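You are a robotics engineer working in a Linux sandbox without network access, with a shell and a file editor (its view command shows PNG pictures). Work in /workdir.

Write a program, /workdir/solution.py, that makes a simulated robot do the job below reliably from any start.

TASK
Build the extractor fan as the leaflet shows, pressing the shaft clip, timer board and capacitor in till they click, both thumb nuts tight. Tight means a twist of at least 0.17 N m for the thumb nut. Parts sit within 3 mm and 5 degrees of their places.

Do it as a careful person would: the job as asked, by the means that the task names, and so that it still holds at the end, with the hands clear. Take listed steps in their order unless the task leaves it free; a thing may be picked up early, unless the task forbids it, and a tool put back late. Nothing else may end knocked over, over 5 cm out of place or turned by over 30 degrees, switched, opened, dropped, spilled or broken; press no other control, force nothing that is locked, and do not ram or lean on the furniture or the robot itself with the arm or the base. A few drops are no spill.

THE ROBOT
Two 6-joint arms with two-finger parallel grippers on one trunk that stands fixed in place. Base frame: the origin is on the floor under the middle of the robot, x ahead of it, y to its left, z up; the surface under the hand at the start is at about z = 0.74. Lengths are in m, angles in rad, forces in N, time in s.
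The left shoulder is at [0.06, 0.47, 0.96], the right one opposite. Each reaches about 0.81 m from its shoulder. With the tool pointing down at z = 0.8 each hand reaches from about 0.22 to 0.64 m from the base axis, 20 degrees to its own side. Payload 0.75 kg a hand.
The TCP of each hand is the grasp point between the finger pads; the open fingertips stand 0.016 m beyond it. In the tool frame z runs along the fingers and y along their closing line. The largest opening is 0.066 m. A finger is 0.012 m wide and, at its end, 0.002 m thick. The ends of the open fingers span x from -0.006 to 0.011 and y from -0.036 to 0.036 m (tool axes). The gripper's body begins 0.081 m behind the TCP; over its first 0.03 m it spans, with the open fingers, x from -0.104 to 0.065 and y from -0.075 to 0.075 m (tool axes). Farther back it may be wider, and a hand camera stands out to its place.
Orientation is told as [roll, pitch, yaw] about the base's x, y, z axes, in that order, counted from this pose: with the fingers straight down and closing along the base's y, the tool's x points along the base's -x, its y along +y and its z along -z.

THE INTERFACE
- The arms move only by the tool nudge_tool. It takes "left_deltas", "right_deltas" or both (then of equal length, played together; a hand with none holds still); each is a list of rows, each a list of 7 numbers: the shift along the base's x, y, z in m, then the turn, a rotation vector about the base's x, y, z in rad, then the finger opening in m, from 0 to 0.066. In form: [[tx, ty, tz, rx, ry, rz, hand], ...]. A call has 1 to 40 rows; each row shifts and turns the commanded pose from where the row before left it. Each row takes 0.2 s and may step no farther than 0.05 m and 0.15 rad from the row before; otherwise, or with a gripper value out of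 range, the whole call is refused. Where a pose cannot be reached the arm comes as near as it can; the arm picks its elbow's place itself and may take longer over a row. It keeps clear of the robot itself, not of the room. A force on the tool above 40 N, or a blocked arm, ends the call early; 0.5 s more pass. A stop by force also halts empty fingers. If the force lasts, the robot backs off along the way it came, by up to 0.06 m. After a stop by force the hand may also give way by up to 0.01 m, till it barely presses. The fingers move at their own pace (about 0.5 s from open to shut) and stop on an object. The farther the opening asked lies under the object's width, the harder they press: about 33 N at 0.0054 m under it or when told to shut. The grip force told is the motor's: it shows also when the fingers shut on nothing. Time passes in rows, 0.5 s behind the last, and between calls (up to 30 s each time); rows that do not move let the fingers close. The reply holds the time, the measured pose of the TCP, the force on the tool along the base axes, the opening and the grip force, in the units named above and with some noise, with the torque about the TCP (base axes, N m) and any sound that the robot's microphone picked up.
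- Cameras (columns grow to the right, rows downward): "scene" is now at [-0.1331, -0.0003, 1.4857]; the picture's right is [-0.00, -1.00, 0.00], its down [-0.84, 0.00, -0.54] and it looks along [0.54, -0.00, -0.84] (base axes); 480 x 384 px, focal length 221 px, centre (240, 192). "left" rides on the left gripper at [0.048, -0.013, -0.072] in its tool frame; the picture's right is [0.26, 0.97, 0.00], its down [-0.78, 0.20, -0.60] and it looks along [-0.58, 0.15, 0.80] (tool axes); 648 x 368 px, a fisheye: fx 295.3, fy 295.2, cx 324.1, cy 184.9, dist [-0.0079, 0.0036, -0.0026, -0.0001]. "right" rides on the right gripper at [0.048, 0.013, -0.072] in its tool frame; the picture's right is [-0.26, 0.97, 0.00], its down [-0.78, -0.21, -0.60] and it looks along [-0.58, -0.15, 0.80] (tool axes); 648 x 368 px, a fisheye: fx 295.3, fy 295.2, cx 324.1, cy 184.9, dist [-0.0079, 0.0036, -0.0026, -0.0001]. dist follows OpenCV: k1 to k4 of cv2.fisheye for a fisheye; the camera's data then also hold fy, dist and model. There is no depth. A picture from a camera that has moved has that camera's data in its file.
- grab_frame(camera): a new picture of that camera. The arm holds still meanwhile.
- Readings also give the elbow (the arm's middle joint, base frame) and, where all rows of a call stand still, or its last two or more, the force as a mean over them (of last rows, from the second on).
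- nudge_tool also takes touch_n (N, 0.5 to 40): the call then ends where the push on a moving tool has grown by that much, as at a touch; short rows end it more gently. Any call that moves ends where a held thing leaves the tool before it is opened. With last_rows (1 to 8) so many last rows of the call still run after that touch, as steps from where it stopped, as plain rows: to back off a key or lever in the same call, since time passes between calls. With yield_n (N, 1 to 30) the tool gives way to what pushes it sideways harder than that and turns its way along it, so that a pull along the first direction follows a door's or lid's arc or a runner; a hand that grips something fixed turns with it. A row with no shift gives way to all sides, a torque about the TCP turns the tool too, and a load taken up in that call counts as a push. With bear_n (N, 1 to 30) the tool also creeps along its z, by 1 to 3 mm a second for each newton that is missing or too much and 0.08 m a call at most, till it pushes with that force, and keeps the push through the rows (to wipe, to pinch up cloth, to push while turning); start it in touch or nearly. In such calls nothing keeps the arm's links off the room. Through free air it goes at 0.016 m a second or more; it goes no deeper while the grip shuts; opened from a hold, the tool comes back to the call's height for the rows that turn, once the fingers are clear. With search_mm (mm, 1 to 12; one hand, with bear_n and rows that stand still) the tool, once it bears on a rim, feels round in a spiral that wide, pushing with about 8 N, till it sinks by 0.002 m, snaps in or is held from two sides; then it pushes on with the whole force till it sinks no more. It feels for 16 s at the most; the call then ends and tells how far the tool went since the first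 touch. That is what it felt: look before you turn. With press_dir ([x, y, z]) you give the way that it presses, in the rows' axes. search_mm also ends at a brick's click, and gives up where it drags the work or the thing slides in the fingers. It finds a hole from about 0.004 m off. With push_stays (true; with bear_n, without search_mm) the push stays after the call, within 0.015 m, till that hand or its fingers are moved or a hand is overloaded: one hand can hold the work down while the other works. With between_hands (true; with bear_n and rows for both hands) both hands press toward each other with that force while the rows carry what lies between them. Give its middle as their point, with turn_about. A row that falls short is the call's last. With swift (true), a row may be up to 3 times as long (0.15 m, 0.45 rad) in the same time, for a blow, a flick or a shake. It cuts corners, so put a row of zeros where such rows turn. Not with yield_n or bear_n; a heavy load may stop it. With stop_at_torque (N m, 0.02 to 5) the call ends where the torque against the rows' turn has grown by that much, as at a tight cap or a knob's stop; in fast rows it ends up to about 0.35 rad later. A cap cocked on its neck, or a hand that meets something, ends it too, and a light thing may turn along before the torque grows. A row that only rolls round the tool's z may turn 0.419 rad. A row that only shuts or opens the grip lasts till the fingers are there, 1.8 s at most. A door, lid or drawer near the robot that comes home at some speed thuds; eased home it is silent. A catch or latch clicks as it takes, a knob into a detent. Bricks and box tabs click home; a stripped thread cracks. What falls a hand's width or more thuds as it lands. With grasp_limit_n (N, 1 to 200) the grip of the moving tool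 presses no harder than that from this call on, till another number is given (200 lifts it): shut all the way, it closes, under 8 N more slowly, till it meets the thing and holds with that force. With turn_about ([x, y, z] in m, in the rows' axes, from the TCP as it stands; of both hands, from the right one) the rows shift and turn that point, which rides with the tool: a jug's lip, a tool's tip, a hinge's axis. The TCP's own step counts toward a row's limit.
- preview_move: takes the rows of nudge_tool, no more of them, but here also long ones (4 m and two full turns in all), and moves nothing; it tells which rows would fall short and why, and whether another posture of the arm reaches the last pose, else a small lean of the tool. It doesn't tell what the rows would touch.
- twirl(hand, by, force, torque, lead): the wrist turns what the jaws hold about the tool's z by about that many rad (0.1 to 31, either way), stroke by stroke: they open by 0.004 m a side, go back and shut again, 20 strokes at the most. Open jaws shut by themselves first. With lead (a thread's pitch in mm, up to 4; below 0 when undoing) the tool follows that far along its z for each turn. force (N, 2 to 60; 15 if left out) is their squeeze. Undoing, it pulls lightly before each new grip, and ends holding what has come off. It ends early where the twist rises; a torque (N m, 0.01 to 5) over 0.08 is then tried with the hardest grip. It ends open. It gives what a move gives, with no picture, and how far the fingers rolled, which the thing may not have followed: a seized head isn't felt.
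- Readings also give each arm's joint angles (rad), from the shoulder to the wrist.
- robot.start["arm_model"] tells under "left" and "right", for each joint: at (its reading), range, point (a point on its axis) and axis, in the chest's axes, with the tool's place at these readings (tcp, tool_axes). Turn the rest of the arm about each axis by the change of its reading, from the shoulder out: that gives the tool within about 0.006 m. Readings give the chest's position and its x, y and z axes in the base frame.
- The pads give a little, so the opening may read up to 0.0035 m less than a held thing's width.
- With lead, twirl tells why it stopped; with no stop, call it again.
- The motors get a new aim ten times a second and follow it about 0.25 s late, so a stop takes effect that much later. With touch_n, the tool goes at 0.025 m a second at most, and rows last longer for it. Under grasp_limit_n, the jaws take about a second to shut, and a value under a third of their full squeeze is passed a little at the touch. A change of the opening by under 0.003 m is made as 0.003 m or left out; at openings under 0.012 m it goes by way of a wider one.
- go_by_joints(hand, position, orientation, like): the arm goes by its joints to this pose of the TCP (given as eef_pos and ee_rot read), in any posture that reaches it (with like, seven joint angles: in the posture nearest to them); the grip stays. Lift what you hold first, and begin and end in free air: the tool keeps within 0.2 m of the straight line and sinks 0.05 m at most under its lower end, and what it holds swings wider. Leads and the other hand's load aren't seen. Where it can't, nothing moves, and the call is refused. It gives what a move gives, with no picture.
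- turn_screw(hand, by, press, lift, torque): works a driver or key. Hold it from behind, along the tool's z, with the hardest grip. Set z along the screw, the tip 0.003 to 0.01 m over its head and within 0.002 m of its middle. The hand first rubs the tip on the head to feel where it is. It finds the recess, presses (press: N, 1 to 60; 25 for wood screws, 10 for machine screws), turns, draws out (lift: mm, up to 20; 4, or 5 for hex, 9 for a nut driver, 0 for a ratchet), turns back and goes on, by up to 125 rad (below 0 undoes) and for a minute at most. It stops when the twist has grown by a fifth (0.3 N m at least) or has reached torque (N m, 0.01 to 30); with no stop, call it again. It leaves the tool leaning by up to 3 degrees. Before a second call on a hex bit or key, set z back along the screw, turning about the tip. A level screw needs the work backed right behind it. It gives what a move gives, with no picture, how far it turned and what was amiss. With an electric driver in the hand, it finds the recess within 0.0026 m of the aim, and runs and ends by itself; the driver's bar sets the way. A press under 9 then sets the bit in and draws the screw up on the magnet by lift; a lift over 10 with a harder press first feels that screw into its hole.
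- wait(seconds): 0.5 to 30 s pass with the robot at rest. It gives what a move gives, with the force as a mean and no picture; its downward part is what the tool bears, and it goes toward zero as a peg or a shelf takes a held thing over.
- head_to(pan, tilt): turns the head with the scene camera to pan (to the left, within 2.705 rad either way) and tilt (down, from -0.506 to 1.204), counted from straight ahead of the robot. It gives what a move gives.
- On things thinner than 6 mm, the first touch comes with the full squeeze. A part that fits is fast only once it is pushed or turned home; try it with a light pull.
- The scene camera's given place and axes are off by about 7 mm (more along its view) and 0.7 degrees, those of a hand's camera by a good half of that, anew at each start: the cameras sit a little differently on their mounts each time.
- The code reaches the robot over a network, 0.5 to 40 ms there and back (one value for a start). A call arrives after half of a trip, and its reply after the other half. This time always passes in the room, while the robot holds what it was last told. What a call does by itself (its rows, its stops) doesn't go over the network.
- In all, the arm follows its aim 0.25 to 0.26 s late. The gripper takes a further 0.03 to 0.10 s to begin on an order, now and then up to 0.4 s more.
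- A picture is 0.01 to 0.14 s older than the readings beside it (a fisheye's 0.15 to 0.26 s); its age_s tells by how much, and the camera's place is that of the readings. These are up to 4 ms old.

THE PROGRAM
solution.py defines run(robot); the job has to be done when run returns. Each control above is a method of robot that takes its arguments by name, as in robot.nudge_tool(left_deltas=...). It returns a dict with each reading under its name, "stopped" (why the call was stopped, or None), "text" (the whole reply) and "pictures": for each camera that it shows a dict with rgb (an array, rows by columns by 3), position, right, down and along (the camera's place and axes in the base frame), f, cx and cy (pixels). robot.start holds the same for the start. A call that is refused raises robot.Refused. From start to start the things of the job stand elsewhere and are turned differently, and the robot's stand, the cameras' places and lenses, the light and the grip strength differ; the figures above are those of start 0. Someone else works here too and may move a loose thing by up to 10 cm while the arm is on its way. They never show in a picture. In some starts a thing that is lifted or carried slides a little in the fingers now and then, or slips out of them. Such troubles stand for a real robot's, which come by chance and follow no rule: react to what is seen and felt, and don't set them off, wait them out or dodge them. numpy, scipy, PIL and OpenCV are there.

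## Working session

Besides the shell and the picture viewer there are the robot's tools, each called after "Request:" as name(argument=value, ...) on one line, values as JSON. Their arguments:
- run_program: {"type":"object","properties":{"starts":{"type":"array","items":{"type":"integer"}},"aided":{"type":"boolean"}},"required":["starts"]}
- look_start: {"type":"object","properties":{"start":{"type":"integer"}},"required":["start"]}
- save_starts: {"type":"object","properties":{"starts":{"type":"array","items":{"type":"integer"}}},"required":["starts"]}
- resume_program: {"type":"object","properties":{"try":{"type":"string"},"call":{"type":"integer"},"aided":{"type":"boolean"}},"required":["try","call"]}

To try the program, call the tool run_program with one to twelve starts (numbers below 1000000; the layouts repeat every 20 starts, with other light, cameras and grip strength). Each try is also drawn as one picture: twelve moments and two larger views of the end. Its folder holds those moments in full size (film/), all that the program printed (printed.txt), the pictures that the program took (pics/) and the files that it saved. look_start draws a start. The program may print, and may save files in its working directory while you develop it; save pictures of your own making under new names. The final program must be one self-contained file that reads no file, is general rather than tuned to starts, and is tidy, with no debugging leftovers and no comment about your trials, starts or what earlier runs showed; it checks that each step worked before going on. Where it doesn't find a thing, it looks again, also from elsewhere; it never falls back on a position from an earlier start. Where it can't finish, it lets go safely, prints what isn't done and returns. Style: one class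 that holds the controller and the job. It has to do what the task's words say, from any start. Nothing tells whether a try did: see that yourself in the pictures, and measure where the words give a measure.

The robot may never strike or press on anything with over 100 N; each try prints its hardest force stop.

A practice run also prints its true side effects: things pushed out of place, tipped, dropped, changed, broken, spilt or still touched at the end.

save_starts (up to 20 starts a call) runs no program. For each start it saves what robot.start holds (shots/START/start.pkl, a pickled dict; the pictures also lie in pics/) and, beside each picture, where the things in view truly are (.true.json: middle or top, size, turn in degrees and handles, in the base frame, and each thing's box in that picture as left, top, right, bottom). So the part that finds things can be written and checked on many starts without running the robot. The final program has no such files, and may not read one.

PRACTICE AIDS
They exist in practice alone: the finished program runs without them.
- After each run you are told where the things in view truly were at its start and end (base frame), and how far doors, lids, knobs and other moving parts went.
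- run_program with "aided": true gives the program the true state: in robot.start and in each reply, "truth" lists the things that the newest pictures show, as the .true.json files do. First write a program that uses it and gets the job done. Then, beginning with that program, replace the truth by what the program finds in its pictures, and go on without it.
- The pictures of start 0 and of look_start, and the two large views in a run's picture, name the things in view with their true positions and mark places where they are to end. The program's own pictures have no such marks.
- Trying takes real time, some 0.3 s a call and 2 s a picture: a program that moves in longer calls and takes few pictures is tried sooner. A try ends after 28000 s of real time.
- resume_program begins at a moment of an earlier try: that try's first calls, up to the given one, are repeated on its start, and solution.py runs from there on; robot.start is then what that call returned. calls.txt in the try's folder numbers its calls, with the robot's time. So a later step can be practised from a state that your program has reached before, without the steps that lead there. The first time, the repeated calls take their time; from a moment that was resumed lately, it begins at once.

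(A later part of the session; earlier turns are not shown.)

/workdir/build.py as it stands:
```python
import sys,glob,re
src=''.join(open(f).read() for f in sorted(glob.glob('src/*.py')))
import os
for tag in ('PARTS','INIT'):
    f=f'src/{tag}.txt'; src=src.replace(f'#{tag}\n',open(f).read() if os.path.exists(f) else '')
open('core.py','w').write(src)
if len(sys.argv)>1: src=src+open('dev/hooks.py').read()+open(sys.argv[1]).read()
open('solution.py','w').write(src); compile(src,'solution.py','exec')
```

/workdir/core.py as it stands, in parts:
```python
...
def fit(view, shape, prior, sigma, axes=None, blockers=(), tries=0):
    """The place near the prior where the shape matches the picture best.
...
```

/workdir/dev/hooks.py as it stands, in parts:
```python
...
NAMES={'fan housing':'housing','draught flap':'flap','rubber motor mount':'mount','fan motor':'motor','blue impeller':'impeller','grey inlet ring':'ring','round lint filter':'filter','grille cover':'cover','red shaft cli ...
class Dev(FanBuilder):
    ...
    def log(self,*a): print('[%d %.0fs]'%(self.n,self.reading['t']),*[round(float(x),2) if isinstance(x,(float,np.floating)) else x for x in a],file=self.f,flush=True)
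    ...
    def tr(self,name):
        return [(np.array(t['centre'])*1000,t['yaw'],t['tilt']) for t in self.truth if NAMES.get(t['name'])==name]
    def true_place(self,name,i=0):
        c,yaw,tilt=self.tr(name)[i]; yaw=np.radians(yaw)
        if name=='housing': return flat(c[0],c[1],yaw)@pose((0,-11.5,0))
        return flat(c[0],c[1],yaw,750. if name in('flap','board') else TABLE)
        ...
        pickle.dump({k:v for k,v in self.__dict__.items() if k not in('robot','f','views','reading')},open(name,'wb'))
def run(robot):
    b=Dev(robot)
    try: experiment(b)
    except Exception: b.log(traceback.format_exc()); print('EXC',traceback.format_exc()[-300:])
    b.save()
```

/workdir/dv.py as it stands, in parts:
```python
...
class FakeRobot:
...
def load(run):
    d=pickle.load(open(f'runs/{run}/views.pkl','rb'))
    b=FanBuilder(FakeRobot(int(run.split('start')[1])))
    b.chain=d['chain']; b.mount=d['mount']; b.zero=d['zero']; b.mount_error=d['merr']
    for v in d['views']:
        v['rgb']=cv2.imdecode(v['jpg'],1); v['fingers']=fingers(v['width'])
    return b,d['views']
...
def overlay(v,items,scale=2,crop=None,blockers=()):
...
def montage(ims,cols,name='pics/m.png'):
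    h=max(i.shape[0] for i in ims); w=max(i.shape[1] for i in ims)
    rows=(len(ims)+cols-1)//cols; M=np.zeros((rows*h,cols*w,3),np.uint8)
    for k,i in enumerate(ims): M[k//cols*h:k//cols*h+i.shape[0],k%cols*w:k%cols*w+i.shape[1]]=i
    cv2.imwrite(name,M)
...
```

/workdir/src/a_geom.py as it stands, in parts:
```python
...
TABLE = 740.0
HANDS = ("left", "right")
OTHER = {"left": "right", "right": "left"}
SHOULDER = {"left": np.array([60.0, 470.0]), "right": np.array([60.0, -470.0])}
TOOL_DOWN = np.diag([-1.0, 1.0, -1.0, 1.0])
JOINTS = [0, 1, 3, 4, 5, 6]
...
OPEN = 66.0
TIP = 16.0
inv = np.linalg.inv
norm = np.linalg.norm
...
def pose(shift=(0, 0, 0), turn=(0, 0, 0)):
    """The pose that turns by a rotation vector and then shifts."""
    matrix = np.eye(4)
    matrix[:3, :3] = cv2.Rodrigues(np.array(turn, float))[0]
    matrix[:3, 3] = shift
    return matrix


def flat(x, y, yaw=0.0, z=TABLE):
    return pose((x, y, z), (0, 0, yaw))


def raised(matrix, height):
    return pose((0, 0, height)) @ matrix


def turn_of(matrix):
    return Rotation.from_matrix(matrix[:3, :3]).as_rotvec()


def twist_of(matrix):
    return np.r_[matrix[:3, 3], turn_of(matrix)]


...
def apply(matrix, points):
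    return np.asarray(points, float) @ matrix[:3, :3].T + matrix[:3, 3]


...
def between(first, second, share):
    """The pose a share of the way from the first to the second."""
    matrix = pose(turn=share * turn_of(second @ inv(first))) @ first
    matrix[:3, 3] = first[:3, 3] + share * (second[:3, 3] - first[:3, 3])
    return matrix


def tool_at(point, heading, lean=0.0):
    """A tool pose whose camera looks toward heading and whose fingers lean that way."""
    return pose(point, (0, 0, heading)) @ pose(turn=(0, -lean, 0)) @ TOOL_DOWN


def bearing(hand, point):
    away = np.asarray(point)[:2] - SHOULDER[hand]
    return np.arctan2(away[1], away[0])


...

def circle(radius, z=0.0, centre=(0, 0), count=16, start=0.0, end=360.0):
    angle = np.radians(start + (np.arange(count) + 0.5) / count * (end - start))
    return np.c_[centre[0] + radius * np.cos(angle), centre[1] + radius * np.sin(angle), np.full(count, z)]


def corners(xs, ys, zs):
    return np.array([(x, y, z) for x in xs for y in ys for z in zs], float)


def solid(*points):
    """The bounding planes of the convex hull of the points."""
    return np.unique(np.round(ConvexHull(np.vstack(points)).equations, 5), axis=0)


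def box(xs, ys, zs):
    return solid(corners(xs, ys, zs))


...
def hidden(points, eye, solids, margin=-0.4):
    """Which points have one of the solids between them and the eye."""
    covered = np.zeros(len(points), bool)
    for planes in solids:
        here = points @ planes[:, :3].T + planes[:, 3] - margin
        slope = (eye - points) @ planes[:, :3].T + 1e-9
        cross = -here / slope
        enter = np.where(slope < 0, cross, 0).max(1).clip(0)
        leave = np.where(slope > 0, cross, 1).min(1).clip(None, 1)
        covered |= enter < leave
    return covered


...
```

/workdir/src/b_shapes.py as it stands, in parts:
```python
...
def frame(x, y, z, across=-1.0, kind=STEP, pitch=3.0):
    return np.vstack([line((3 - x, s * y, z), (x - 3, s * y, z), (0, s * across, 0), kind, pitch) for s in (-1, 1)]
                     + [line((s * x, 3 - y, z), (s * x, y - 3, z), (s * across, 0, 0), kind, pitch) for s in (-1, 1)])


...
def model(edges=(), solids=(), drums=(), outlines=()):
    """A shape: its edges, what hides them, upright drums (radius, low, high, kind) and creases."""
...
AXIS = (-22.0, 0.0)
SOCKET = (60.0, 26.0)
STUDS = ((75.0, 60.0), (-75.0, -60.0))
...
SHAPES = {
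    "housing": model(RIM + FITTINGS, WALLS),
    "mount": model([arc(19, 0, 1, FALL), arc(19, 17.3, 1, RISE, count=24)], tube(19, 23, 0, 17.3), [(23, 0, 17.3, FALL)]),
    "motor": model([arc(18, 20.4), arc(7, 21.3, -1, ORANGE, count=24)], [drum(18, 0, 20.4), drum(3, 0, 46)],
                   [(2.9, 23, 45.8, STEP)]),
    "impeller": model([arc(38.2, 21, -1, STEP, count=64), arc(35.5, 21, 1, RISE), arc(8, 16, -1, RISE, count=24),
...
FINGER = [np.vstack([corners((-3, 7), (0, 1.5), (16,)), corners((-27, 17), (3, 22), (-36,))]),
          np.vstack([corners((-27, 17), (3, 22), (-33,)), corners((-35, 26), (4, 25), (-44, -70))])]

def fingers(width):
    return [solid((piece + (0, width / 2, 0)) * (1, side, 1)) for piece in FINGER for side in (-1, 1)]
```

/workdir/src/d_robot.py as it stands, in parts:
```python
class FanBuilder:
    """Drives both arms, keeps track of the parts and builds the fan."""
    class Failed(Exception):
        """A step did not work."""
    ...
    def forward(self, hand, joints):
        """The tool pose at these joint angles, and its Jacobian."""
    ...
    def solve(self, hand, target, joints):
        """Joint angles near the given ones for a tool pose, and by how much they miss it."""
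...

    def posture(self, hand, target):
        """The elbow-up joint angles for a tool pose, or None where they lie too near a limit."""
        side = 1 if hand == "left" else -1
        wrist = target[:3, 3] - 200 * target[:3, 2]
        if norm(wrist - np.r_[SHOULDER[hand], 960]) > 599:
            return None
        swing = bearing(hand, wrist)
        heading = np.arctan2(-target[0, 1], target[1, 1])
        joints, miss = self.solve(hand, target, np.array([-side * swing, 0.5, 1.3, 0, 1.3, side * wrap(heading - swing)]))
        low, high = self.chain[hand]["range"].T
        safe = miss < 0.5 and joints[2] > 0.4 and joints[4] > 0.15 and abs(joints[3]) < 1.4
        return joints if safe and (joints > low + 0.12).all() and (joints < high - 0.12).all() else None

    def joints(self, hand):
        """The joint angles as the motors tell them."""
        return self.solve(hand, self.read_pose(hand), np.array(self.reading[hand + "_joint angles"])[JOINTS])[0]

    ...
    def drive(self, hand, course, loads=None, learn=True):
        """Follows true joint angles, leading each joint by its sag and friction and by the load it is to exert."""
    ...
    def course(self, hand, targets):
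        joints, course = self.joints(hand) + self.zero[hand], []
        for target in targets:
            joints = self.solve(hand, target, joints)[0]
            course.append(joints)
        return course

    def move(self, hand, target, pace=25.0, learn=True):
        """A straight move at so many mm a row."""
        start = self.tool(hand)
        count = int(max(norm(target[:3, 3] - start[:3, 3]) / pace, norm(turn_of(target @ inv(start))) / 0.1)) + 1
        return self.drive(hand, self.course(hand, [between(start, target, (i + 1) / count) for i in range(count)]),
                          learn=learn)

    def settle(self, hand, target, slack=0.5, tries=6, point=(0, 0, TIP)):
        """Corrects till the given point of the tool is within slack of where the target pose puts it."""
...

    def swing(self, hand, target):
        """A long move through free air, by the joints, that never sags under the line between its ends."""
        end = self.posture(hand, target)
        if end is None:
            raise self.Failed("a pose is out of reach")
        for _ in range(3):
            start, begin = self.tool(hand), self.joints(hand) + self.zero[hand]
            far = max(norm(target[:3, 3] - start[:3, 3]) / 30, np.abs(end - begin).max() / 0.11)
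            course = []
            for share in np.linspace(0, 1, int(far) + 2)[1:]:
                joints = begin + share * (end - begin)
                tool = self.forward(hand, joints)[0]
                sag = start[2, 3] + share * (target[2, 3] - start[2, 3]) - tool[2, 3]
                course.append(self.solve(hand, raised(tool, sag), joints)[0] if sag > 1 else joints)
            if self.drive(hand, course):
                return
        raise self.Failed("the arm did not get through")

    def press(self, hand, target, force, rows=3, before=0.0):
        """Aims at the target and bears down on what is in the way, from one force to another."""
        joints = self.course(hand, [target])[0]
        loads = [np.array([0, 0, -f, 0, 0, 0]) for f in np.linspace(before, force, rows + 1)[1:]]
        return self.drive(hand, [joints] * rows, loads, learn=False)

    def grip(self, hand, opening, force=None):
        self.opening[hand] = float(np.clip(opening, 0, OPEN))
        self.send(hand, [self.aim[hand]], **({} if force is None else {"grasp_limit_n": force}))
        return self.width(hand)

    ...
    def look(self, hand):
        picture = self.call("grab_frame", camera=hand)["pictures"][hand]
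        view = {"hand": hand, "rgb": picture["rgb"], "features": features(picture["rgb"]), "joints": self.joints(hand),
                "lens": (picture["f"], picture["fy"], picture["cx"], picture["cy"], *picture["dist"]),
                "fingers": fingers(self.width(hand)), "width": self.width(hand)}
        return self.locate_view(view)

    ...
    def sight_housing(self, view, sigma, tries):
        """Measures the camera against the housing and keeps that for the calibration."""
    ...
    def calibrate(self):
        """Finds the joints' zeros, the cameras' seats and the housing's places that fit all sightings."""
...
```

View /workdir/pics/m.png

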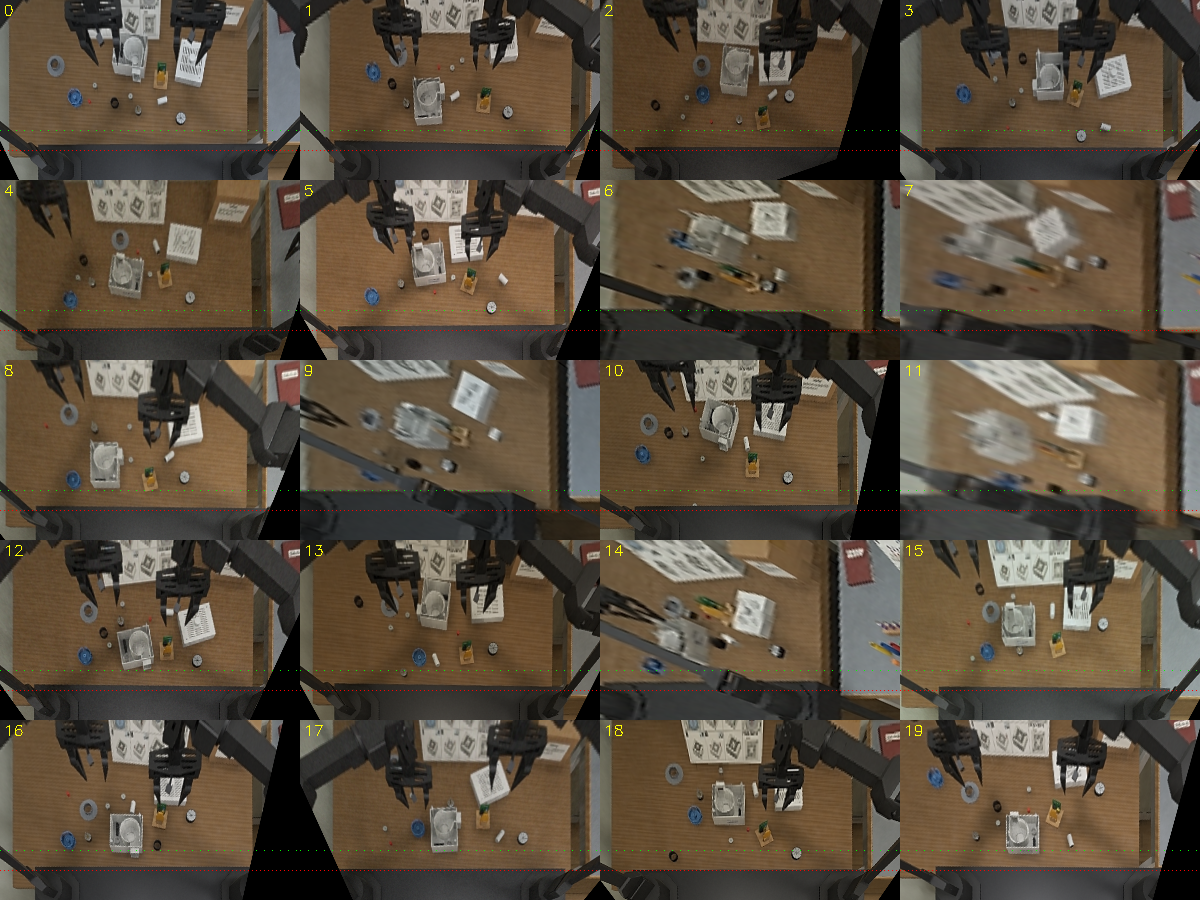

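```bash
cd /workdir && python3 - <<'E'
s=open('src/a_geom.py').read()
s=s.replace('''    """The bounding planes of the convex hull of the points."""
    return np.unique(np.round(ConvexHull(np.vstack(points)).equations, 5), axis=0)
''','''    """The convex hull of the points: its bounding planes and its corners."""
    hull = ConvexHull(np.vstack(points))
    return np.unique(np.round(hull.equations, 5), axis=0), hull.points[hull.vertices]
''')
s=s.replace("    for planes in solids:\n","    for planes, _ in solids:\n")
s=s.replace('''def circle(radius''','''def postures(hand, tools):
    """The elbow-up joint angles for many tool poses, and how far the wrist is then from the shoulder."""
    side = 1 if hand == "left" else -1
    x, y, z = (tools[:, :3, 3] - HAND_LENGTH * tools[:, :3, 2] - np.r_[SHOULDER[hand], SHOULDER_HEIGHT]).T
    swing, slope, far = np.arctan2(y, x), np.arctan2(np.hypot(x, y), z), norm([x, y, z], axis=0)
    upper, lower = (np.arccos(np.clip((a * a + far * far - b * b) / (2 * a * far), -1, 1))
                    for a, b in ((UPPER_ARM, FOREARM), (FOREARM, UPPER_ARM)))
    forearm = Rotation.from_euler("ZY", np.c_[swing, slope + lower]).as_matrix()
    wrist = forearm.transpose(0, 2, 1) @ tools[:, :3, :3]
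    return np.c_[-side * swing, slope - upper - ELBOW_OFFSET, upper + lower + ELBOW_OFFSET,
                 -side * np.arctan2(wrist[:, 1, 2], wrist[:, 0, 2]), np.arccos(wrist[:, 2, 2].clip(-1, 1)),
                 -side * np.arctan2(wrist[:, 2, 1], -wrist[:, 2, 0])], far


def strain(hand, tools):
    """How awkward tool poses are for an arm; infinite where it can't take them safely."""
    joints, far = postures(hand, tools)
    swing, shoulder, elbow, roll, pitch, spin = joints.T
    fine = (far < REACH) & (np.abs(swing) < 1.9) & (shoulder > -0.7) & (shoulder < 1.17) & (elbow < 2.6) \\
        & (np.abs(roll) < 1.3) & (pitch > 0.25) & (pitch < 2.08) & (np.abs(spin) < 2.9)
    cost = ((far - 570).clip(0) / 28) ** 2 + 0.03 * spin ** 2 + 2 * (np.abs(spin) - 2.4).clip(0) + 0.3 * roll ** 2 \\
        + 2 * (0.6 - pitch).clip(0)
    return np.where(fine, cost, np.inf)


def within_reach(hand, tool):
    """The pose, drawn toward the shoulder if the arm is too short for it."""
    away = tool[:3, 3] - HAND_LENGTH * tool[:3, 2] - np.r_[SHOULDER[hand], SHOULDER_HEIGHT]
    excess = norm(away[:2]) - np.sqrt((REACH - 1) ** 2 - away[2] ** 2)
    return pose(np.r_[-max(excess, 0) * away[:2] / norm(away[:2]), 0]) @ tool


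def circle(radius''',1)
s=s.replace('''TOOL_DOWN =''','''SHOULDER_HEIGHT, UPPER_ARM, ELBOW_OFFSET, FOREARM, HAND_LENGTH, REACH = 960.0, 305.8, 0.196, 300.0, 199.8, 598.0
TOOL_DOWN =''')
s=s.replace('''def tool_at(point''','''def lean_of(tool):
    return np.arccos(np.clip(-tool[..., 2, 2], -1, 1))


def heading_of(tool):
    return np.arctan2(-tool[0, 1], tool[1, 1])


def tool_at(point''')
open('src/a_geom.py','w').write(s)

s=open('src/b_shapes.py').read()
s=s.replace('#PARTS\n','''    "holder": model([frame(40, 45, 10)], [box((-40, 40), (-45, 45), (0, 10)), box((-19, 19), (-30, -15), (0, 24)),
                                          box((-19, 19), (15, 32), (0, 24))]),
''')
s=s.replace('''def fingers(width):
    return [solid((piece + (0, width / 2, 0)) * (1, side, 1)) for piece in FINGER for side in (-1, 1)]
''','''FINGER_SKIN = np.array([(x, y, z) for z in range(16, -72, -4) for y in np.linspace(0, min(2.5 + 0.37 * (16 - z), 26), 3)
                        for x in np.linspace(max(-4 - 0.45 * (16 - z), -36), min(8 + 0.25 * (16 - z), 27), 5)])
HAND_SKIN = np.vstack([corners(np.linspace(-104, 65, 12), np.linspace(-75, 75, 11), (-81,)),
                       corners(np.linspace(-104, 65, 12), (-75, 75), (-96, -111)),
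                       corners((-110, 65), np.linspace(-75, 75, 11), (-96, -111)), corners((45, 60), (-25, 0, 25), (-68,)),
                       *[circle(50, z) for z in range(-130, -260, -25)]])


def fingers(width):
    return [solid((piece + (0, width / 2, 0)) * (1, side, 1)) for piece in FINGER for side in (-1, 1)]


def finger_skin(width):
    return np.vstack([(FINGER_SKIN + (0, width / 2, 0)) * (1, side, 1) for side in (-1, 1)])


# ---------------------------------------------------------------- the room as a map of heights

CELL = 2.0


def relief(things):
    """Heights over a grid on the table, from pairs of a place and solids."""
    heights = np.full((1000, 500), TABLE, np.float32)
    for points in sorted((apply(place, s[1]) for place, solids in things for s in solids), key=lambda p: p[:, 2].max()):
        cells = np.round((points[:, :2] + (0, 1000)) / CELL * 16).astype(np.int32)
        cv2.fillConvexPoly(heights, cv2.convexHull(cells), float(points[:, 2].max()), shift=4)
    return heights


def widened(heights, margin):
    size = 2 * int(round(margin / CELL)) + 1
    return cv2.dilate(heights, cv2.getStructuringElement(cv2.MORPH_ELLIPSE if size < 12 else cv2.MORPH_RECT, (size, size)))


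def headroom(heights, points):
    """How far the lowest of the points is above the map."""
    cells = np.round((points[..., :2] + (0, 1000)) / CELL).astype(int)
    return (points[..., 2] - heights[cells[..., 1].clip(0, 999), cells[..., 0].clip(0, 499)]).min(-1)
''')
open('src/b_shapes.py','w').write(s)

s=open('src/d_robot.py').read()
a=s.index('    def posture(self'); b=s.index('    def joints(self')
s=s[:a]+s[b:]
a=s.index('    def swing(self'); b=s.index('    def press(self')
s=s[:a]+'''    def travel(self, hand, target, gap=25.0):
        """Goes up, across by the joints and down to the target, clear of everything known."""
        heights, skin = widened(self.heights(), 14), np.vstack([finger_skin(self.opening[hand])[::3], HAND_SKIN])
        if self.held[hand]:
            name, hold = self.held[hand]
            skin = np.vstack([skin, apply(hold, footprint(name))])
        for _ in range(3):
            start = self.tool(hand)
            begin, end = postures(hand, np.array([within_reach(hand, start), within_reach(hand, target)]))[0]
            count = int(max(norm(target[:3, 3] - start[:3, 3]) / 30, np.abs(end - begin).max() / 0.11)) + 2
            across = [self.forward(hand, joints)[0] for joints in np.linspace(begin, end, count)]
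            level = max(tool[2, 3] + gap - headroom(heights, apply(tool, skin)) for tool in across)
            across = [within_reach(hand, raised(tool, max(level, z) - tool[2, 3]))
                      for tool, z in zip(across, np.linspace(start[2, 3], target[2, 3], count))]
            if self.drive(hand, self.course(hand, straight(start, across[0], 15) + across[1:]
                                            + straight(across[-1], target, 15))):
                return
        raise self.Failed("the arm did not get through")

'''+s[b:]
s=s.replace('''        start = self.tool(hand)
        count = int(max(norm(target[:3, 3] - start[:3, 3]) / pace, norm(turn_of(target @ inv(start))) / 0.1)) + 1
        return self.drive(hand, self.course(hand, [between(start, target, (i + 1) / count) for i in range(count)]),
                          learn=learn)
''','''        return self.drive(hand, self.course(hand, straight(self.tool(hand), target, pace)), learn=learn)
''')
open('src/d_robot.py','w').write(s)
s=open('src/a_geom.py').read()
s=s.replace('''def lean_of(''','''def straight(start, end, pace):
    """Poses along a straight line, no more than pace apart."""
    count = int(max(norm(end[:3, 3] - start[:3, 3]) / pace, norm(turn_of(end @ inv(start))) / 0.1)) + 1
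    return [between(start, end, (i + 1) / count) for i in range(count)]


def lean_of(''')
open('src/a_geom.py','w').write(s)
E
cat > src/cc_parts.py <<'E'


# ---------------------------------------------------------------- how the parts are held and where they go
# Per part: the width between the fingers, the height of the fingertips on it, the squeeze (N), and in how many
# turns about its axis it is the same.
HANDLING = {"housing": (4, 40, 200, 1), "mount": (46, 9, 6, 24), "flap": (3, 48, 200, 1), "motor": (6, 25, 200, 24),
            "impeller": (16, 5, 200, 24), "clip": (15, 2.5, 200, 24), "capacitor": (25, 36, 200, 24),
            "board": (1.6, 43, 200, 1), "ring": (52, 4.5, 20, 24), "filter": (58, 4, 20, 24),
            "cover": (34.5, 28.5, 200, 2), "nut": (24, 3, 200, 24)}
# Per part: where it sits in the housing, and how far above that it first meets its seat.
SEATS = {"mount": ((*AXIS, 3), 9), "flap": ((-48.9, 64.1, 3), 48), "motor": ((*AXIS, 3), 18),
         "impeller": ((*AXIS, 25), 24), "clip": ((*AXIS, 41), 8), "capacitor": ((*SOCKET, 3), 18),
         "board": ((60, -34, 6), 13), "ring": ((*AXIS, 50.7), 6), "filter": ((*AXIS, 53), 12),
         "cover": ((0, 0, 46), 15), "nut 1": ((*STUDS[0], 72.5), 12), "nut 2": ((*STUDS[1], 72.5), 12)}
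PLATFORM = [box((0, 185), (-620, 620), (0, 120))]
LEAFLET = [box((x, x + 20), (-300, 400), (0, 2 * (x - 705))) for x in range(725, 900, 20)]


def kind_of(name):
    return name.split()[0]


def footprint(name):
    """Points on a part's outside, close enough together to check it against the map."""
    points = np.vstack([corner for _, corner in SHAPES[kind_of(name)]["solids"]])
    low, high = points.min(0), points.max(0)
    grid = corners(*[np.linspace(a, b, int((b - a) / 10) + 2) for a, b in zip(low[:2], high[:2])], (low[2], high[2]))
    if HANDLING[kind_of(name)][3] > 2:
        grid = np.vstack([grid[norm(grid[:, :2], axis=1) < high[0]], circle(high[0], low[2], count=24),
                          circle(high[0], high[2], count=24)])
    return grid


def grasps(name):
    """The tool poses, in a part's own frame, by which it can be held."""
    kind = kind_of(name)
    tips = HANDLING[kind][1]

    def pinch(point, heading, lean):
        lift = 7 * np.cos(lean) + 5.5 * abs(np.sin(lean))
        return tool_at(np.add(point, (0, 0, lift)), heading, lean) @ pose((-2, 0, -9))

    if kind == "housing":
        return [pinch((AXIS[0] + 54 * np.cos(a), 54 * np.sin(a), tips), a + side, lean) for a in (-0.3, 0, 0.3)
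                for side in (-np.pi / 2, np.pi / 2) for lean in (0, 0.2, 0.4, 0.6)]
    if kind in ("flap", "board"):
        along = 0 if kind == "flap" else np.pi / 2
        return [pinch((0, 0, tips), along + flip, lean) for flip in (0, np.pi) for lean in (-0.4, -0.2, 0, 0.2, 0.4, 0.6)]
    if kind == "capacitor":
        return [pinch((0, 0, tips), 0, 0)] + [tool_at((0, 0, 30), 0, lean) @ pose((-2, 0, -10))
                                              for lean in np.radians((-125, -110, -90, -70, -55, -45, -35, 45, 55, 70, 90, 110, 125))]
    headings = np.arange(12) * np.pi / 12 if kind == "cover" else (0,)
    return [pinch((0, 0, tips), heading, lean) for heading in headings for lean in (0, 0.2, 0.4, 0.6, 0.8)]


def equivalents(name, place):
    count = HANDLING[kind_of(name)][3]
    return np.array([place @ pose(turn=(0, 0, 2 * np.pi * i / count)) for i in range(count)])

E
cat > src/e_handle.py <<'E'

    # ------------------------------------------------------------ planning

    def heights(self, *without):
        things = [(np.array(flat(0, 0)), PLATFORM + LEAFLET)]
        return relief(things + [(place, SHAPES[kind_of(name)]["solids"]) for name, place in self.where.items()
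                                if name not in without])

    def blockers(self, view, *without):
        things = [(place, SHAPES[kind_of(name)]["solids"]) for name, place in self.where.items()
                  if name not in without and norm(place[:2, 3] - view["camera"][:2, 3]) < 350]
        held = self.held[view["hand"]]
        if held and held[0] not in without:
            things.append((view["tool"] @ held[1], SHAPES[kind_of(held[0])]["solids"]))
        return things

    def gape(self, name):
        return min(OPEN, HANDLING[kind_of(name)][0] + 14)

    def options(self, hand, name, place, maps, lean_cost):
        """For each grasp of a part at a place: the best cost and the tool pose that has it."""
        places, holds = equivalents(name, place), np.array(grasps(name))
        tools = places[None] @ holds[:, None]
        every = tools.reshape(-1, 4, 4)
        above = every.copy()
        above[:, 2, 3] += 45
        costs = (strain(hand, every) + strain(hand, above)) / 2 + lean_cost * lean_of(every) ** 2 \
            + np.where(np.abs(every[:, 2, 1]) > 0.1, np.inf, 0)
        skin = finger_skin(self.gape(name))
        for i in np.flatnonzero(np.isfinite(costs)):
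            tight, roomy, wide = (headroom(heights, apply(every[i], points))
                                  for heights, points in zip(maps, (skin, skin, HAND_SKIN)))
            costs[i] += np.inf if tight < 0.5 or wide < 6 else (roomy < 0.5) + 0.5 * (wide < 15)
        costs = costs.reshape(len(holds), -1)
        return costs.min(1), tools[np.arange(len(holds)), costs.argmin(1)]

    def maps(self, name, place=None):
        """Height maps for the fingers (tight and roomy) and for the rest of the hand."""
        others = self.heights(name)
        own = relief([(self.where[name] if place is None else place, SHAPES[kind_of(name)]["solids"])])
        return widened(others, 2), widened(others, 6), widened(np.maximum(others, own), 8)

    def seat(self, name):
        return self.where["housing"] @ pose(SEATS[name][0])

    # ------------------------------------------------------------ handling

    def park(self, hand):
        target = tool_at((300, 540 if hand == "left" else -540, 960), 0)
        if norm(self.tool(hand)[:3, 3] - target[:3, 3]) > 40:
            self.travel(hand, target)

    def spot(self, view, name, sigma, tries=600):
        """Measures a part that lies near its known place; tells whether it is there."""
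        place = self.where[name]
        axes = pose(apply(place, footprint(name).mean(0)))
        found = fit(view, SHAPES[kind_of(name)], place, np.array(sigma, float), axes, self.blockers(view, name), tries)
        self.note("spot", name, found)
        if found["match"] < 0.35:
            return False
        self.where[name] = found["place"]
        return True

    def check_hold(self, hand, view, sigma=(1.5, 0.6, 1.5, 1, 3, 1)):
        """Measures how the part lies in the fingers; tells whether it is still there."""
        name, hold = self.held[hand]
        found = fit(view, SHAPES[kind_of(name)], view["tool"] @ hold, np.array(sigma, float), view["tool"] @ pose((2, 0, 9)),
                    (), 600)
        self.note("hold", name, found)
        if found["match"] < 0.3:
            return False
        self.held[hand] = name, inv(view["tool"]) @ found["place"]
        return True

    def pick(self, hand, name, tool):
        """Takes a part, looking at it on the way, and lifts it a little."""
        width, _, squeeze, _ = HANDLING[kind_of(name)]
        self.park(OTHER[hand])
        hold = inv(tool) @ self.where[name]
        rise = apply(self.where[name], footprint(name))[:, 2].max() + 12 - apply(tool, (7, 0, TIP))[2]
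        self.opening[hand] = OPEN
        self.travel(hand, within_reach(hand, raised(tool, rise + 12)))
        if not self.spot(self.look(hand), name, (5, 5, 1, 0.3, 0.3, 4)):
            raise self.Failed(f"the {name} is not where it was")
        self.opening[hand] = self.gape(name)
        self.settle(hand, raised(self.where[name] @ inv(hold), rise - 6), 1.0, 3)
        self.spot(self.look(hand), name, (1.5, 1.5, 1, 0.3, 0.3, 1))
        tool = self.where[name] @ inv(hold)
        self.move(hand, raised(tool, 3), 6)
        self.settle(hand, tool, 0.6, 4)
        self.look(hand)
        got = self.grip(hand, 0, squeeze)
        self.held[hand] = name, inv(self.tool(hand)) @ self.where.pop(name)
        self.note("grip", name, got, self.reading[hand + "_finger_force"], twist_of(inv(tool) @ self.tool(hand)))
        self.move(hand, raised(self.tool(hand), 30), 6)
        return self.check_hold(hand, self.look(hand))

    def release(self, hand, rise=35):
        name, hold = self.held[hand]
        self.where[name], self.held[hand] = self.tool(hand) @ hold, None
        self.grip(hand, self.width(hand) + 10)
        self.move(hand, within_reach(hand, raised(self.tool(hand), rise)), 8)

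    def note(self, *what):
        pass
E
cat >> dev/hooks.py <<'E'
def _note(self,*w):
    out=[]
    for x in w:
        if isinstance(x,dict): out+=[x['change'][:3],np.degrees(x['change'][3:]),'found %.0f match %.2f'%(x['found'],x['match'])]; self.views[-1].setdefault('fits',[]).append((w[1],x['place']))
        else: out.append(x)
    self.log(*out)
Dev.note=_note
def calib(b,h):
    H=b.where['housing']; c=H[:3,3]; az=bearing(h,c)
    for dh,lean,back,z in ((0,0.1,40,170),(0.9,0.0,20,140),(-0.9,0.0,20,140),(0,0.5,110,130),(0.7,0.45,90,150),(-0.7,0.45,90,150),(1.9,0,10,140),(-1.9,0,10,140)):
        hd=az+dh; T0=tool_at(c+[0,0,z]-back*np.array([np.cos(hd),np.sin(hd),0]),hd,lean); T=within_reach(h,T0)
        if not np.isfinite(strain(h,T[None])[0]) or (norm(T-T0)>60 and abs(dh)>1): continue
        b.travel(h,T); v=b.look(h); n=sum(s['hand']==h for s in b.sightings)
        ok=b.sight_housing(v,(10,10,6,3,3,3) if n<3 else (3,3,3,1,1,1),3000 if n<3 else 600)
        if not ok: b.log('sight failed',dh,lean)
    b.log(h,b.zero[h]*1000,b.mount_error[h][:3],b.mount_error[h][3:]*1000,b.where['housing'][:2,3],norm(b.calibrate(),axis=1))
def take_truth(b):
    for n in NAMES.values():
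        for i,(c,yaw,tilt) in enumerate(b.tr(n)):
            if n=='leaflet': continue
            T=b.true_place(n,i)
            if n=='capacitor': T=T@pose((0,0,12.5),(0,np.pi/2,0))@pose((0,0,-27))
            if n=='board': T=T@pose((-5.5,0,0),(0,0.02,0))
            k=n
            if n=='nut': k='nut 1' if 'nut 1' not in b.where or norm(b.where['nut 1'][:2,3]-T[:2,3])<5 else 'nut 2'
            b.where.setdefault(k,T)
def aided_start(b):
    take_truth(b)
    for h in HANDS: b.park(h)
    for h in HANDS:
        for y in(100,400):
            b.travel(h,tool_at((380,y if h=='left' else -y,1020),0,0.2)); b.look(h); take_truth(b)
        b.park(h)
    b.log(sorted(b.where))
E
cat > dev/e2.py <<'E'
def force_log(b,h,tag):
    q=b.joints(h); qa=b.solve(h,b.aim[h],q)[0]; J=b.forward(h,q)[1]
    w=np.r_[b.reading[h+'_mean force'],np.array(b.reading[h+'_torque'])*1000]
    b.log(tag,'F',w,'tau',J.T@w/1000,'dq',(qa-q-b.lag[h][:,0])*1000,'tool',b.tool(h)[:3,3])
def best_pick(b,n,hands=HANDS):
    m=b.maps(n); o=[(c,h,t) for h in hands for c,t in zip(*b.options(h,n,b.where[n],m,4))]
    c,h,t=min(o,key=lambda x:x[0]); b.log('pick',n,h,c,lean_of(t)); return h,t
def experiment(b):
    aided_start(b); h='left'; calib(b,h)
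    for p in((330,330,860),(300,300,900)):
        b.travel(h,tool_at(p,-2.7,0.0)); b.look(h); b.views[-1]['name']='platform'
    b.grip(h,0)
    for p in((480,620),(330,560)):
        T=tool_at((*p,740+16+5),bearing(h,p)); b.travel(h,T); b.settle(h,T); force_log(b,h,'free')
        for k in range(8): T=raised(T,-1); b.move(h,T,learn=False); b.log('z',T[2,3]-756,b.tool(h)[2,3]-756,b.reading[h+'_mean force'])
        T=b.tool(h); last=0
        for f in(2,4,8,12,16,8,0): b.press(h,T,f,3,last); last=f; force_log(b,h,f)
        b.move(h,raised(T,40))
    h,t=best_pick(b,'mount',['left']); b.pick(h,'mount',t)
    for f in(3,10,33): b.log(f,b.grip(h,0,f),b.reading[h+'_finger_force']); b.look(h); b.views[-1]['name']='squash'
    b.grip(h,0,6); b.move(h,raised(b.tool(h),-30),6); b.release(h); b.opening[h]=OPEN
    h,t=best_pick(b,'housing',['left']); force_log(b,h,'before'); b.pick(h,'housing',t); force_log(b,h,'lifted')
    b.move(h,pose((0,0,-20))@b.tool(h),6); b.move(h,pose((-15,0,0),(0,0,0))@b.tool(h),6)
    T=b.tool(h); b.move(h,pose(T[:3,3],(0,0,0.0))@inv(pose(T[:3,3]))@pose((0,70,0))@T,6); b.check_hold(h,b.look(h)); b.move(h,raised(b.tool(h),-12),4); b.release(h,80); b.look(h)
E
python3 - <<'E'
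s=open('/workdir/dev/hooks.py').read()
a=s.index('def run(robot)'); b=s.index('def _note')
s=s[:a]+s[b:]+s[a:b]
open('/workdir/dev/hooks.py','w').write(s)
E
python3 build.py dev/e2.py && cat > t19.py <<'E'
from dv import *
import time
b=FanBuilder(FakeRobot(12))
for h in HANDS:
    T=np.array([tool_at((400,100,800),0.5,0.3),tool_at((300,0,760),-2,-0.3)]); q,f=postures(h,T); print(q,f,strain(h,T),[twist_of(inv(t)@b.forward(h,x)[0]) for t,x in zip(T,q)])
for n in HANDLING: print(n,len(footprint(n)),len(grasps(n)),end='; ')
b.where['housing']=flat(400,100); b.where['mount']=flat(400,300)
t=time.time(); m=b.maps('mount'); print(time.time()-t); print(b.options('left','mount',b.where['mount'],m,4)[0]); print(time.time()-t)
print(b.options('left','housing',b.where['housing'],b.maps('housing'),4)[0])
E
python3 t19.py
```

```text
[[ 0.94  0.7   1.44 -0.36  1.    1.64]
 [ 1.18  1.03  0.92 -0.22  1.4  -0.76]] [492.6  566.34] [0.12 0.03] [array([ 0.03,  0.07, -0.01, -0.  , -0.  , -0.  ]), array([-0.2 , -0.01,  0.02, -0.  , -0.  , -0.  ])]
[[ 1.08  1.32  0.2  -0.17  1.37  0.59]
 [ 1.09  0.72  1.57  0.03  0.56  3.07]] [614.36 468.84] [inf inf] [array([ 6.98, -4.61, -1.58, -0.  , -0.  ,  0.  ]), array([-0.13, -0.16,  0.03, -0.  , -0.  ,  0.  ])]
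housing 760 24; mount 80 5; flap 24 12; motor 66 5; impeller 138 5; clip 50 5; capacitor 56 14; board 42 12; ring 224 5; filter 98 5; cover 680 60; nut 56 5; 0.006967782974243164
[0.   0.26 0.86 1.74 3.1 ]
0.0159146785736084
[0.03 0.22 1.27  inf 0.13 0.31 0.93  inf 0.02 0.2  0.74 1.72 0.17 0.42 1.27  inf 0.01 0.18 0.74 2.02 0.67 0.96 1.75  inf]
```

Request:
run_program(starts=[16], aided=true)

```text
start 16: the program ran to its end; ended at 206 s after 121 calls; force stops 0; side effects: none; picture: runs/009_start16/film.png
truly, at the start (base frame, m): fan housing middle [0.354, 0.134, 0.782], turned 88.0 degrees; draught flap middle [0.433, -0.056, 0.781], turned -101.0 degrees; rubber motor mount middle [0.323, -0.045, 0.748], turned 155.0 degrees; fan motor middle [0.358, 0.362, 0.763], turned -85.0 degrees; blue impeller middle [0.345, 0.48, 0.75], turned 0.0 degrees; grey inlet ring middle [0.503, 0.365, 0.747], turned -22.0 degrees; round lint filter middle [0.468, -0.245, 0.747], turned 0.0 degrees; grille cover middle [0.609, -0.123, 0.76], turned 88.0 degrees; timer board middle [0.474, -0.064, 0.779], turned 169.0 degrees; capacitor middle [0.503, 0.101, 0.752], turned 170.0 degrees; thumb nut middle [0.514, 0.248, 0.747], turned 5.0 degrees; thumb nut middle [0.561, 0.155, 0.747], turned 56.0 degrees; small slotted holder middle [0.456, -0.061, 0.756], turned -101.0 degrees
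truly, at the end (base frame, m): fan housing middle [0.337, 0.209, 0.782], turned 82.0 degrees; draught flap middle [0.433, -0.056, 0.781], turned -101.0 degrees; rubber motor mount middle [0.325, -0.046, 0.748], turned 154.0 degrees; fan motor middle [0.358, 0.362, 0.763], turned -85.0 degrees; blue impeller middle [0.345, 0.48, 0.75], turned 0.0 degrees; grey inlet ring middle [0.503, 0.365, 0.747], turned -22.0 degrees; round lint filter middle [0.468, -0.245, 0.747], turned 0.0 degrees; grille cover middle [0.609, -0.123, 0.76], turned 88.0 degrees; red shaft clip middle [0.579, 0.484, 0.746], turned 155.0 degrees; timer board middle [0.474, -0.064, 0.779], turned 169.0 degrees; capacitor middle [0.503, 0.101, 0.752], turned 170.0 degrees; thumb nut middle [0.514, 0.248, 0.747], turned 5.0 degrees; small slotted holder middle [0.456, -0.061, 0.756], turned -101.0 degrees
```

```bash
cd /workdir; cut -c1-250 runs/009_start16/out.txt
```

```text
[12 30s] ['board', 'capacitor', 'clip', 'cover', 'filter', 'flap', 'holder', 'housing', 'impeller', 'motor', 'mount', 'nut 1', 'nut 2', 'ring']
[28 74s] left [  1.12   3.3   -4.42 -47.48   7.11  42.57] [ 0.61 -2.2   3.79] [-2.51 -0.72 -1.02] [369.62 138.95] [2.2  1.65 1.34 2.66 2.46 2.66 1.32 2.17]
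[41 97s] free F [ -0.01  -0.31  -0.97  20.    20.   -20.  ] tau [ 0.15  0.47  0.27  0.    0.04 -0.02] dq [ -3.02 -12.01   0.03  -3.65  -4.5   -1.24] tool [478.43 619.11 759.07]
[42 98s] z 4.0 3.06 [0.15, -0.09, -1.01]
[43 99s] z 3.0 3.15 [-0.61, 0.0, 0.03]
[44 100s] z 2.0 3.24 [0.41, -0.01, 0.18]
[45 102s] z 1.0 2.76 [-1.28, -0.33, 0.7]
[46 103s] z 0.0 2.84 [-0.78, -0.7, 0.86]
[47 104s] z -1.0 2.74 [0.22, 0.09, 0.61]
[48 105s] z -2.0 1.34 [0.31, 0.05, 0.72]
[49 106s] z -3.0 -0.46 [-1.01, -0.89, 0.87]
[50 108s] 2 F [  0.54   0.41   2.91 -50.    60.     0.  ] tau [-0.1  -1.36 -0.83  0.01 -0.06  0.  ] dq [ 0.16 11.65  3.05 -0.22  2.11  0.32] tool [480.78 619.36 755.24]
[51 109s] 4 F [  0.04   0.13   8.08  20.     0.   -40.  ] tau [-0.01 -3.64 -1.81 -0.01 -0.04 -0.04] dq [ 0.82 25.76  5.54 -0.34  2.3   1.13] tool [480.88 619.37 755.14]
[52 111s] 8 F [  1.96   0.57  19.21 -30.    80.   -30.  ] tau [ 0.07 -8.93 -4.95  0.11 -0.37 -0.03] dq [ 0.14 41.79 15.19  2.14  6.16 -1.49] tool [481.   619.65 754.95]
[53 112s] 12 F [  3.04   0.58  26.89 -80.   180.    10.  ] tau [  0.18 -12.46  -6.93   0.24  -0.47   0.02] dq [-0.47 67.38 26.18  2.15  7.29 -4.06] tool [481.09 619.84 754.84]
[54 114s] 16 F [  3.31   2.52  38.27   0.   240.   -70.  ] tau [ -0.52 -17.72  -9.77  -0.06  -0.68  -0.06] dq [ 3.22 85.43 35.34  1.66 10.97  0.19] tool [481.1  619.92 754.64]
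[55 115s] 8 F [  1.     0.68  18.94 -50.   180.   -90.  ] tau [-0.05 -8.53 -4.43 -0.01 -0.08 -0.08] dq [ 3.52 42.19 17.86  2.25  2.4   0.53] tool [481.08 619.67 754.95]
[56 117s] 0 F [  1.72   0.72  -0.62  10.   -50.   -10.  ] tau [-0.05 -0.15 -0.67 -0.01 -0.42 -0.01] dq [ 0.4  -8.56 -0.34  2.93  1.62 -3.85] tool [480.89 619.47 755.35]
[61 124s] free F [ -0.13  -0.52   0.75  10.   -30.   -20.  ] tau [ 0.15 -0.19 -0.    0.02  0.03 -0.02] dq [-4.93 10.57 -4.23  0.7   0.15  1.34] tool [329.93 559.91 761.11]
[62 126s] z 4.0 4.61 [-0.64, 0.28, 0.91]
[63 127s] z 3.0 3.31 [-0.65, -0.01, 0.66]
[64 128s] z 2.0 1.9 [0.35, 0.33, 1.12]
[65 129s] z 1.0 0.6 [-0.89, -0.09, 1.15]
[66 130s] z 0.0 -0.4 [-2.65, 0.42, 3.66]
[67 131s] z -1.0 -0.5 [-3.54, 0.58, 6.56]
[68 132s] z -2.0 -0.5 [-3.93, 0.09, 8.05]
[69 133s] z -3.0 -0.6 [-5.0, 0.03, 12.57]
[70 135s] 2 F [  0.24  -0.68   6.54 -30.    20.   -20.  ] tau [ 0.22 -1.83 -0.83  0.07  0.04 -0.02] dq [ 0.82  7.59  2.88 -2.28 -0.47  1.83] tool [328.35 559.5  755.5 ]
[71 136s] 4 F [  0.83   0.69  10.75  20.   -70.     0.  ] tau [-0.11 -3.32 -1.95 -0.01 -0.27 -0.  ] dq [ 4.14 18.91  5.   -2.74 -1.07  4.95] tool [328.36 559.61 755.5 ]
[72 138s] 8 F [ 0.36  0.85 19.78 30.    0.   20.  ] tau [-0.22 -5.74 -2.89 -0.01 -0.13  0.02] dq [ 2.68 31.7  12.5   0.   -1.3   5.23] tool [328.46 559.7  755.3 ]
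[73 140s] 12 F [  1.11   0.15  25.64  10.   -70.     0.  ] tau [ 0.06 -7.56 -3.95  0.08 -0.29 -0.  ] dq [ 3.44 38.48 18.93  1.78  2.01  2.33] tool [328.38 559.78 755.2 ]
[74 141s] 16 F [  1.81   0.19  32.15   0.   -60.    50.  ] tau [ 0.06 -9.53 -5.1   0.15 -0.41  0.05] dq [ 2.68 56.13 20.58  4.44  2.9  -2.44] tool [328.38 559.88 755.1 ]
[75 143s] 8 F [  1.23   0.92  12.05  10.    10.   -50.  ] tau [-0.09 -3.7  -2.26 -0.07 -0.28 -0.05] dq [ 1.44 24.85  8.52  9.45  0.66 -4.79] tool [328.39 559.52 755.41]
[76 144s] 0 F [ -0.19  -0.93   4.94 -20.    10.    40.  ] tau [ 0.19 -1.29 -0.41  0.12  0.12  0.04] dq [-6.4   1.66 -0.23  5.3  -2.46 -6.85] tool [328.36 559.44 755.51]
[77 146s] pick mount left 0.16 0.2
[79 153s] spot mount [ 6.55  6.31 -0.35] [ 0.02  0.03 -0.  ] found 68 match 0.51
[83 156s] spot mount [ 0.16 -0.26 -0.11] [ 0.03 -0.   -0.  ] found 64 match 0.48
[89 165s] grip mount 31.6 4.3 [-0.48  0.44  0.64 -0.    0.    0.01]
[91 167s] hold mount [-0.71 -0.08  0.17] [-0.04  0.13  0.  ] found 14 match 0.15
[92 168s] 3 31.6 4.3
[94 169s] 10 27.5 8.6
[96 170s] 33 22.9 21.6
[101 178s] pick housing left 0.01 0.0
[101 178s] before F [  0.03  -0.62  -1.6  -50.   -10.    10.  ] tau [ 0.14  0.79  0.28  0.05 -0.1   0.01] dq [ -0.09 -17.61  -3.36  -0.35  -1.88   2.39] tool [331.05 -39.88 798.45]
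[103 182s] spot housing [ 0.05  0.1  -0.1 ] [ 0.12 -0.07 -0.03] found 238 match 0.87
[107 185s] spot housing [-0.66  0.39  0.14] [ 0.04 -0.02 -0.08] found 215 match 0.89
[111 191s] grip housing 5.2 23.2 [ 0.27 -0.1   0.23  0.    0.   -0.  ]
[113 193s] hold housing [2.06 0.79 0.72] [-0.58 -0.62  2.53] found 94 match 0.46
[113 193s] lifted F [  0.12  -0.02  -4.2   60.   -80.   -20.  ] tau [-0.01  1.83  0.98 -0.13 -0.04 -0.02] dq [ -0.44 -15.27 -10.6    2.12   4.25  -1.55] tool [385.53 170.2  823.91]
[117 200s] hold housing [-2.68 -0.17 -0.79] [-0.53  0.63  2.72] found 172 match 0.82
[121 206s] cpu 5.65
```

```bash
cd /workdir
cat >> dv.py <<'E'
def show(run,ns,scale=0.9,cols=2,crop=None,name='pics/m.png'):
    b,V=load(run); ims=[]
    for v in V:
        if v['n'] in ns:
            im=np.ascontiguousarray(overlay(v,[(SHAPES[kind_of(n)],T) for n,T in v.get('fits',[])],scale,crop if v.get('fits') else None) if v.get('fits') or not crop else cv2.getRectSubPix(overlay(v,[],scale),crop,(324*scale,184*scale)))
            cv2.putText(im,str(v['n']),(3,15),0,.55,(0,255,255),2); ims.append(im)
    montage(ims,cols,name)
if __name__=='__main__':
    a=sys.argv; show(a[1],eval(a[2]),*map(eval,a[3:]))
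E
python3 dv.py 009_start16 "(30,32,91,111,113,117,121)" 0.9 2
```

```text
(no output)
```

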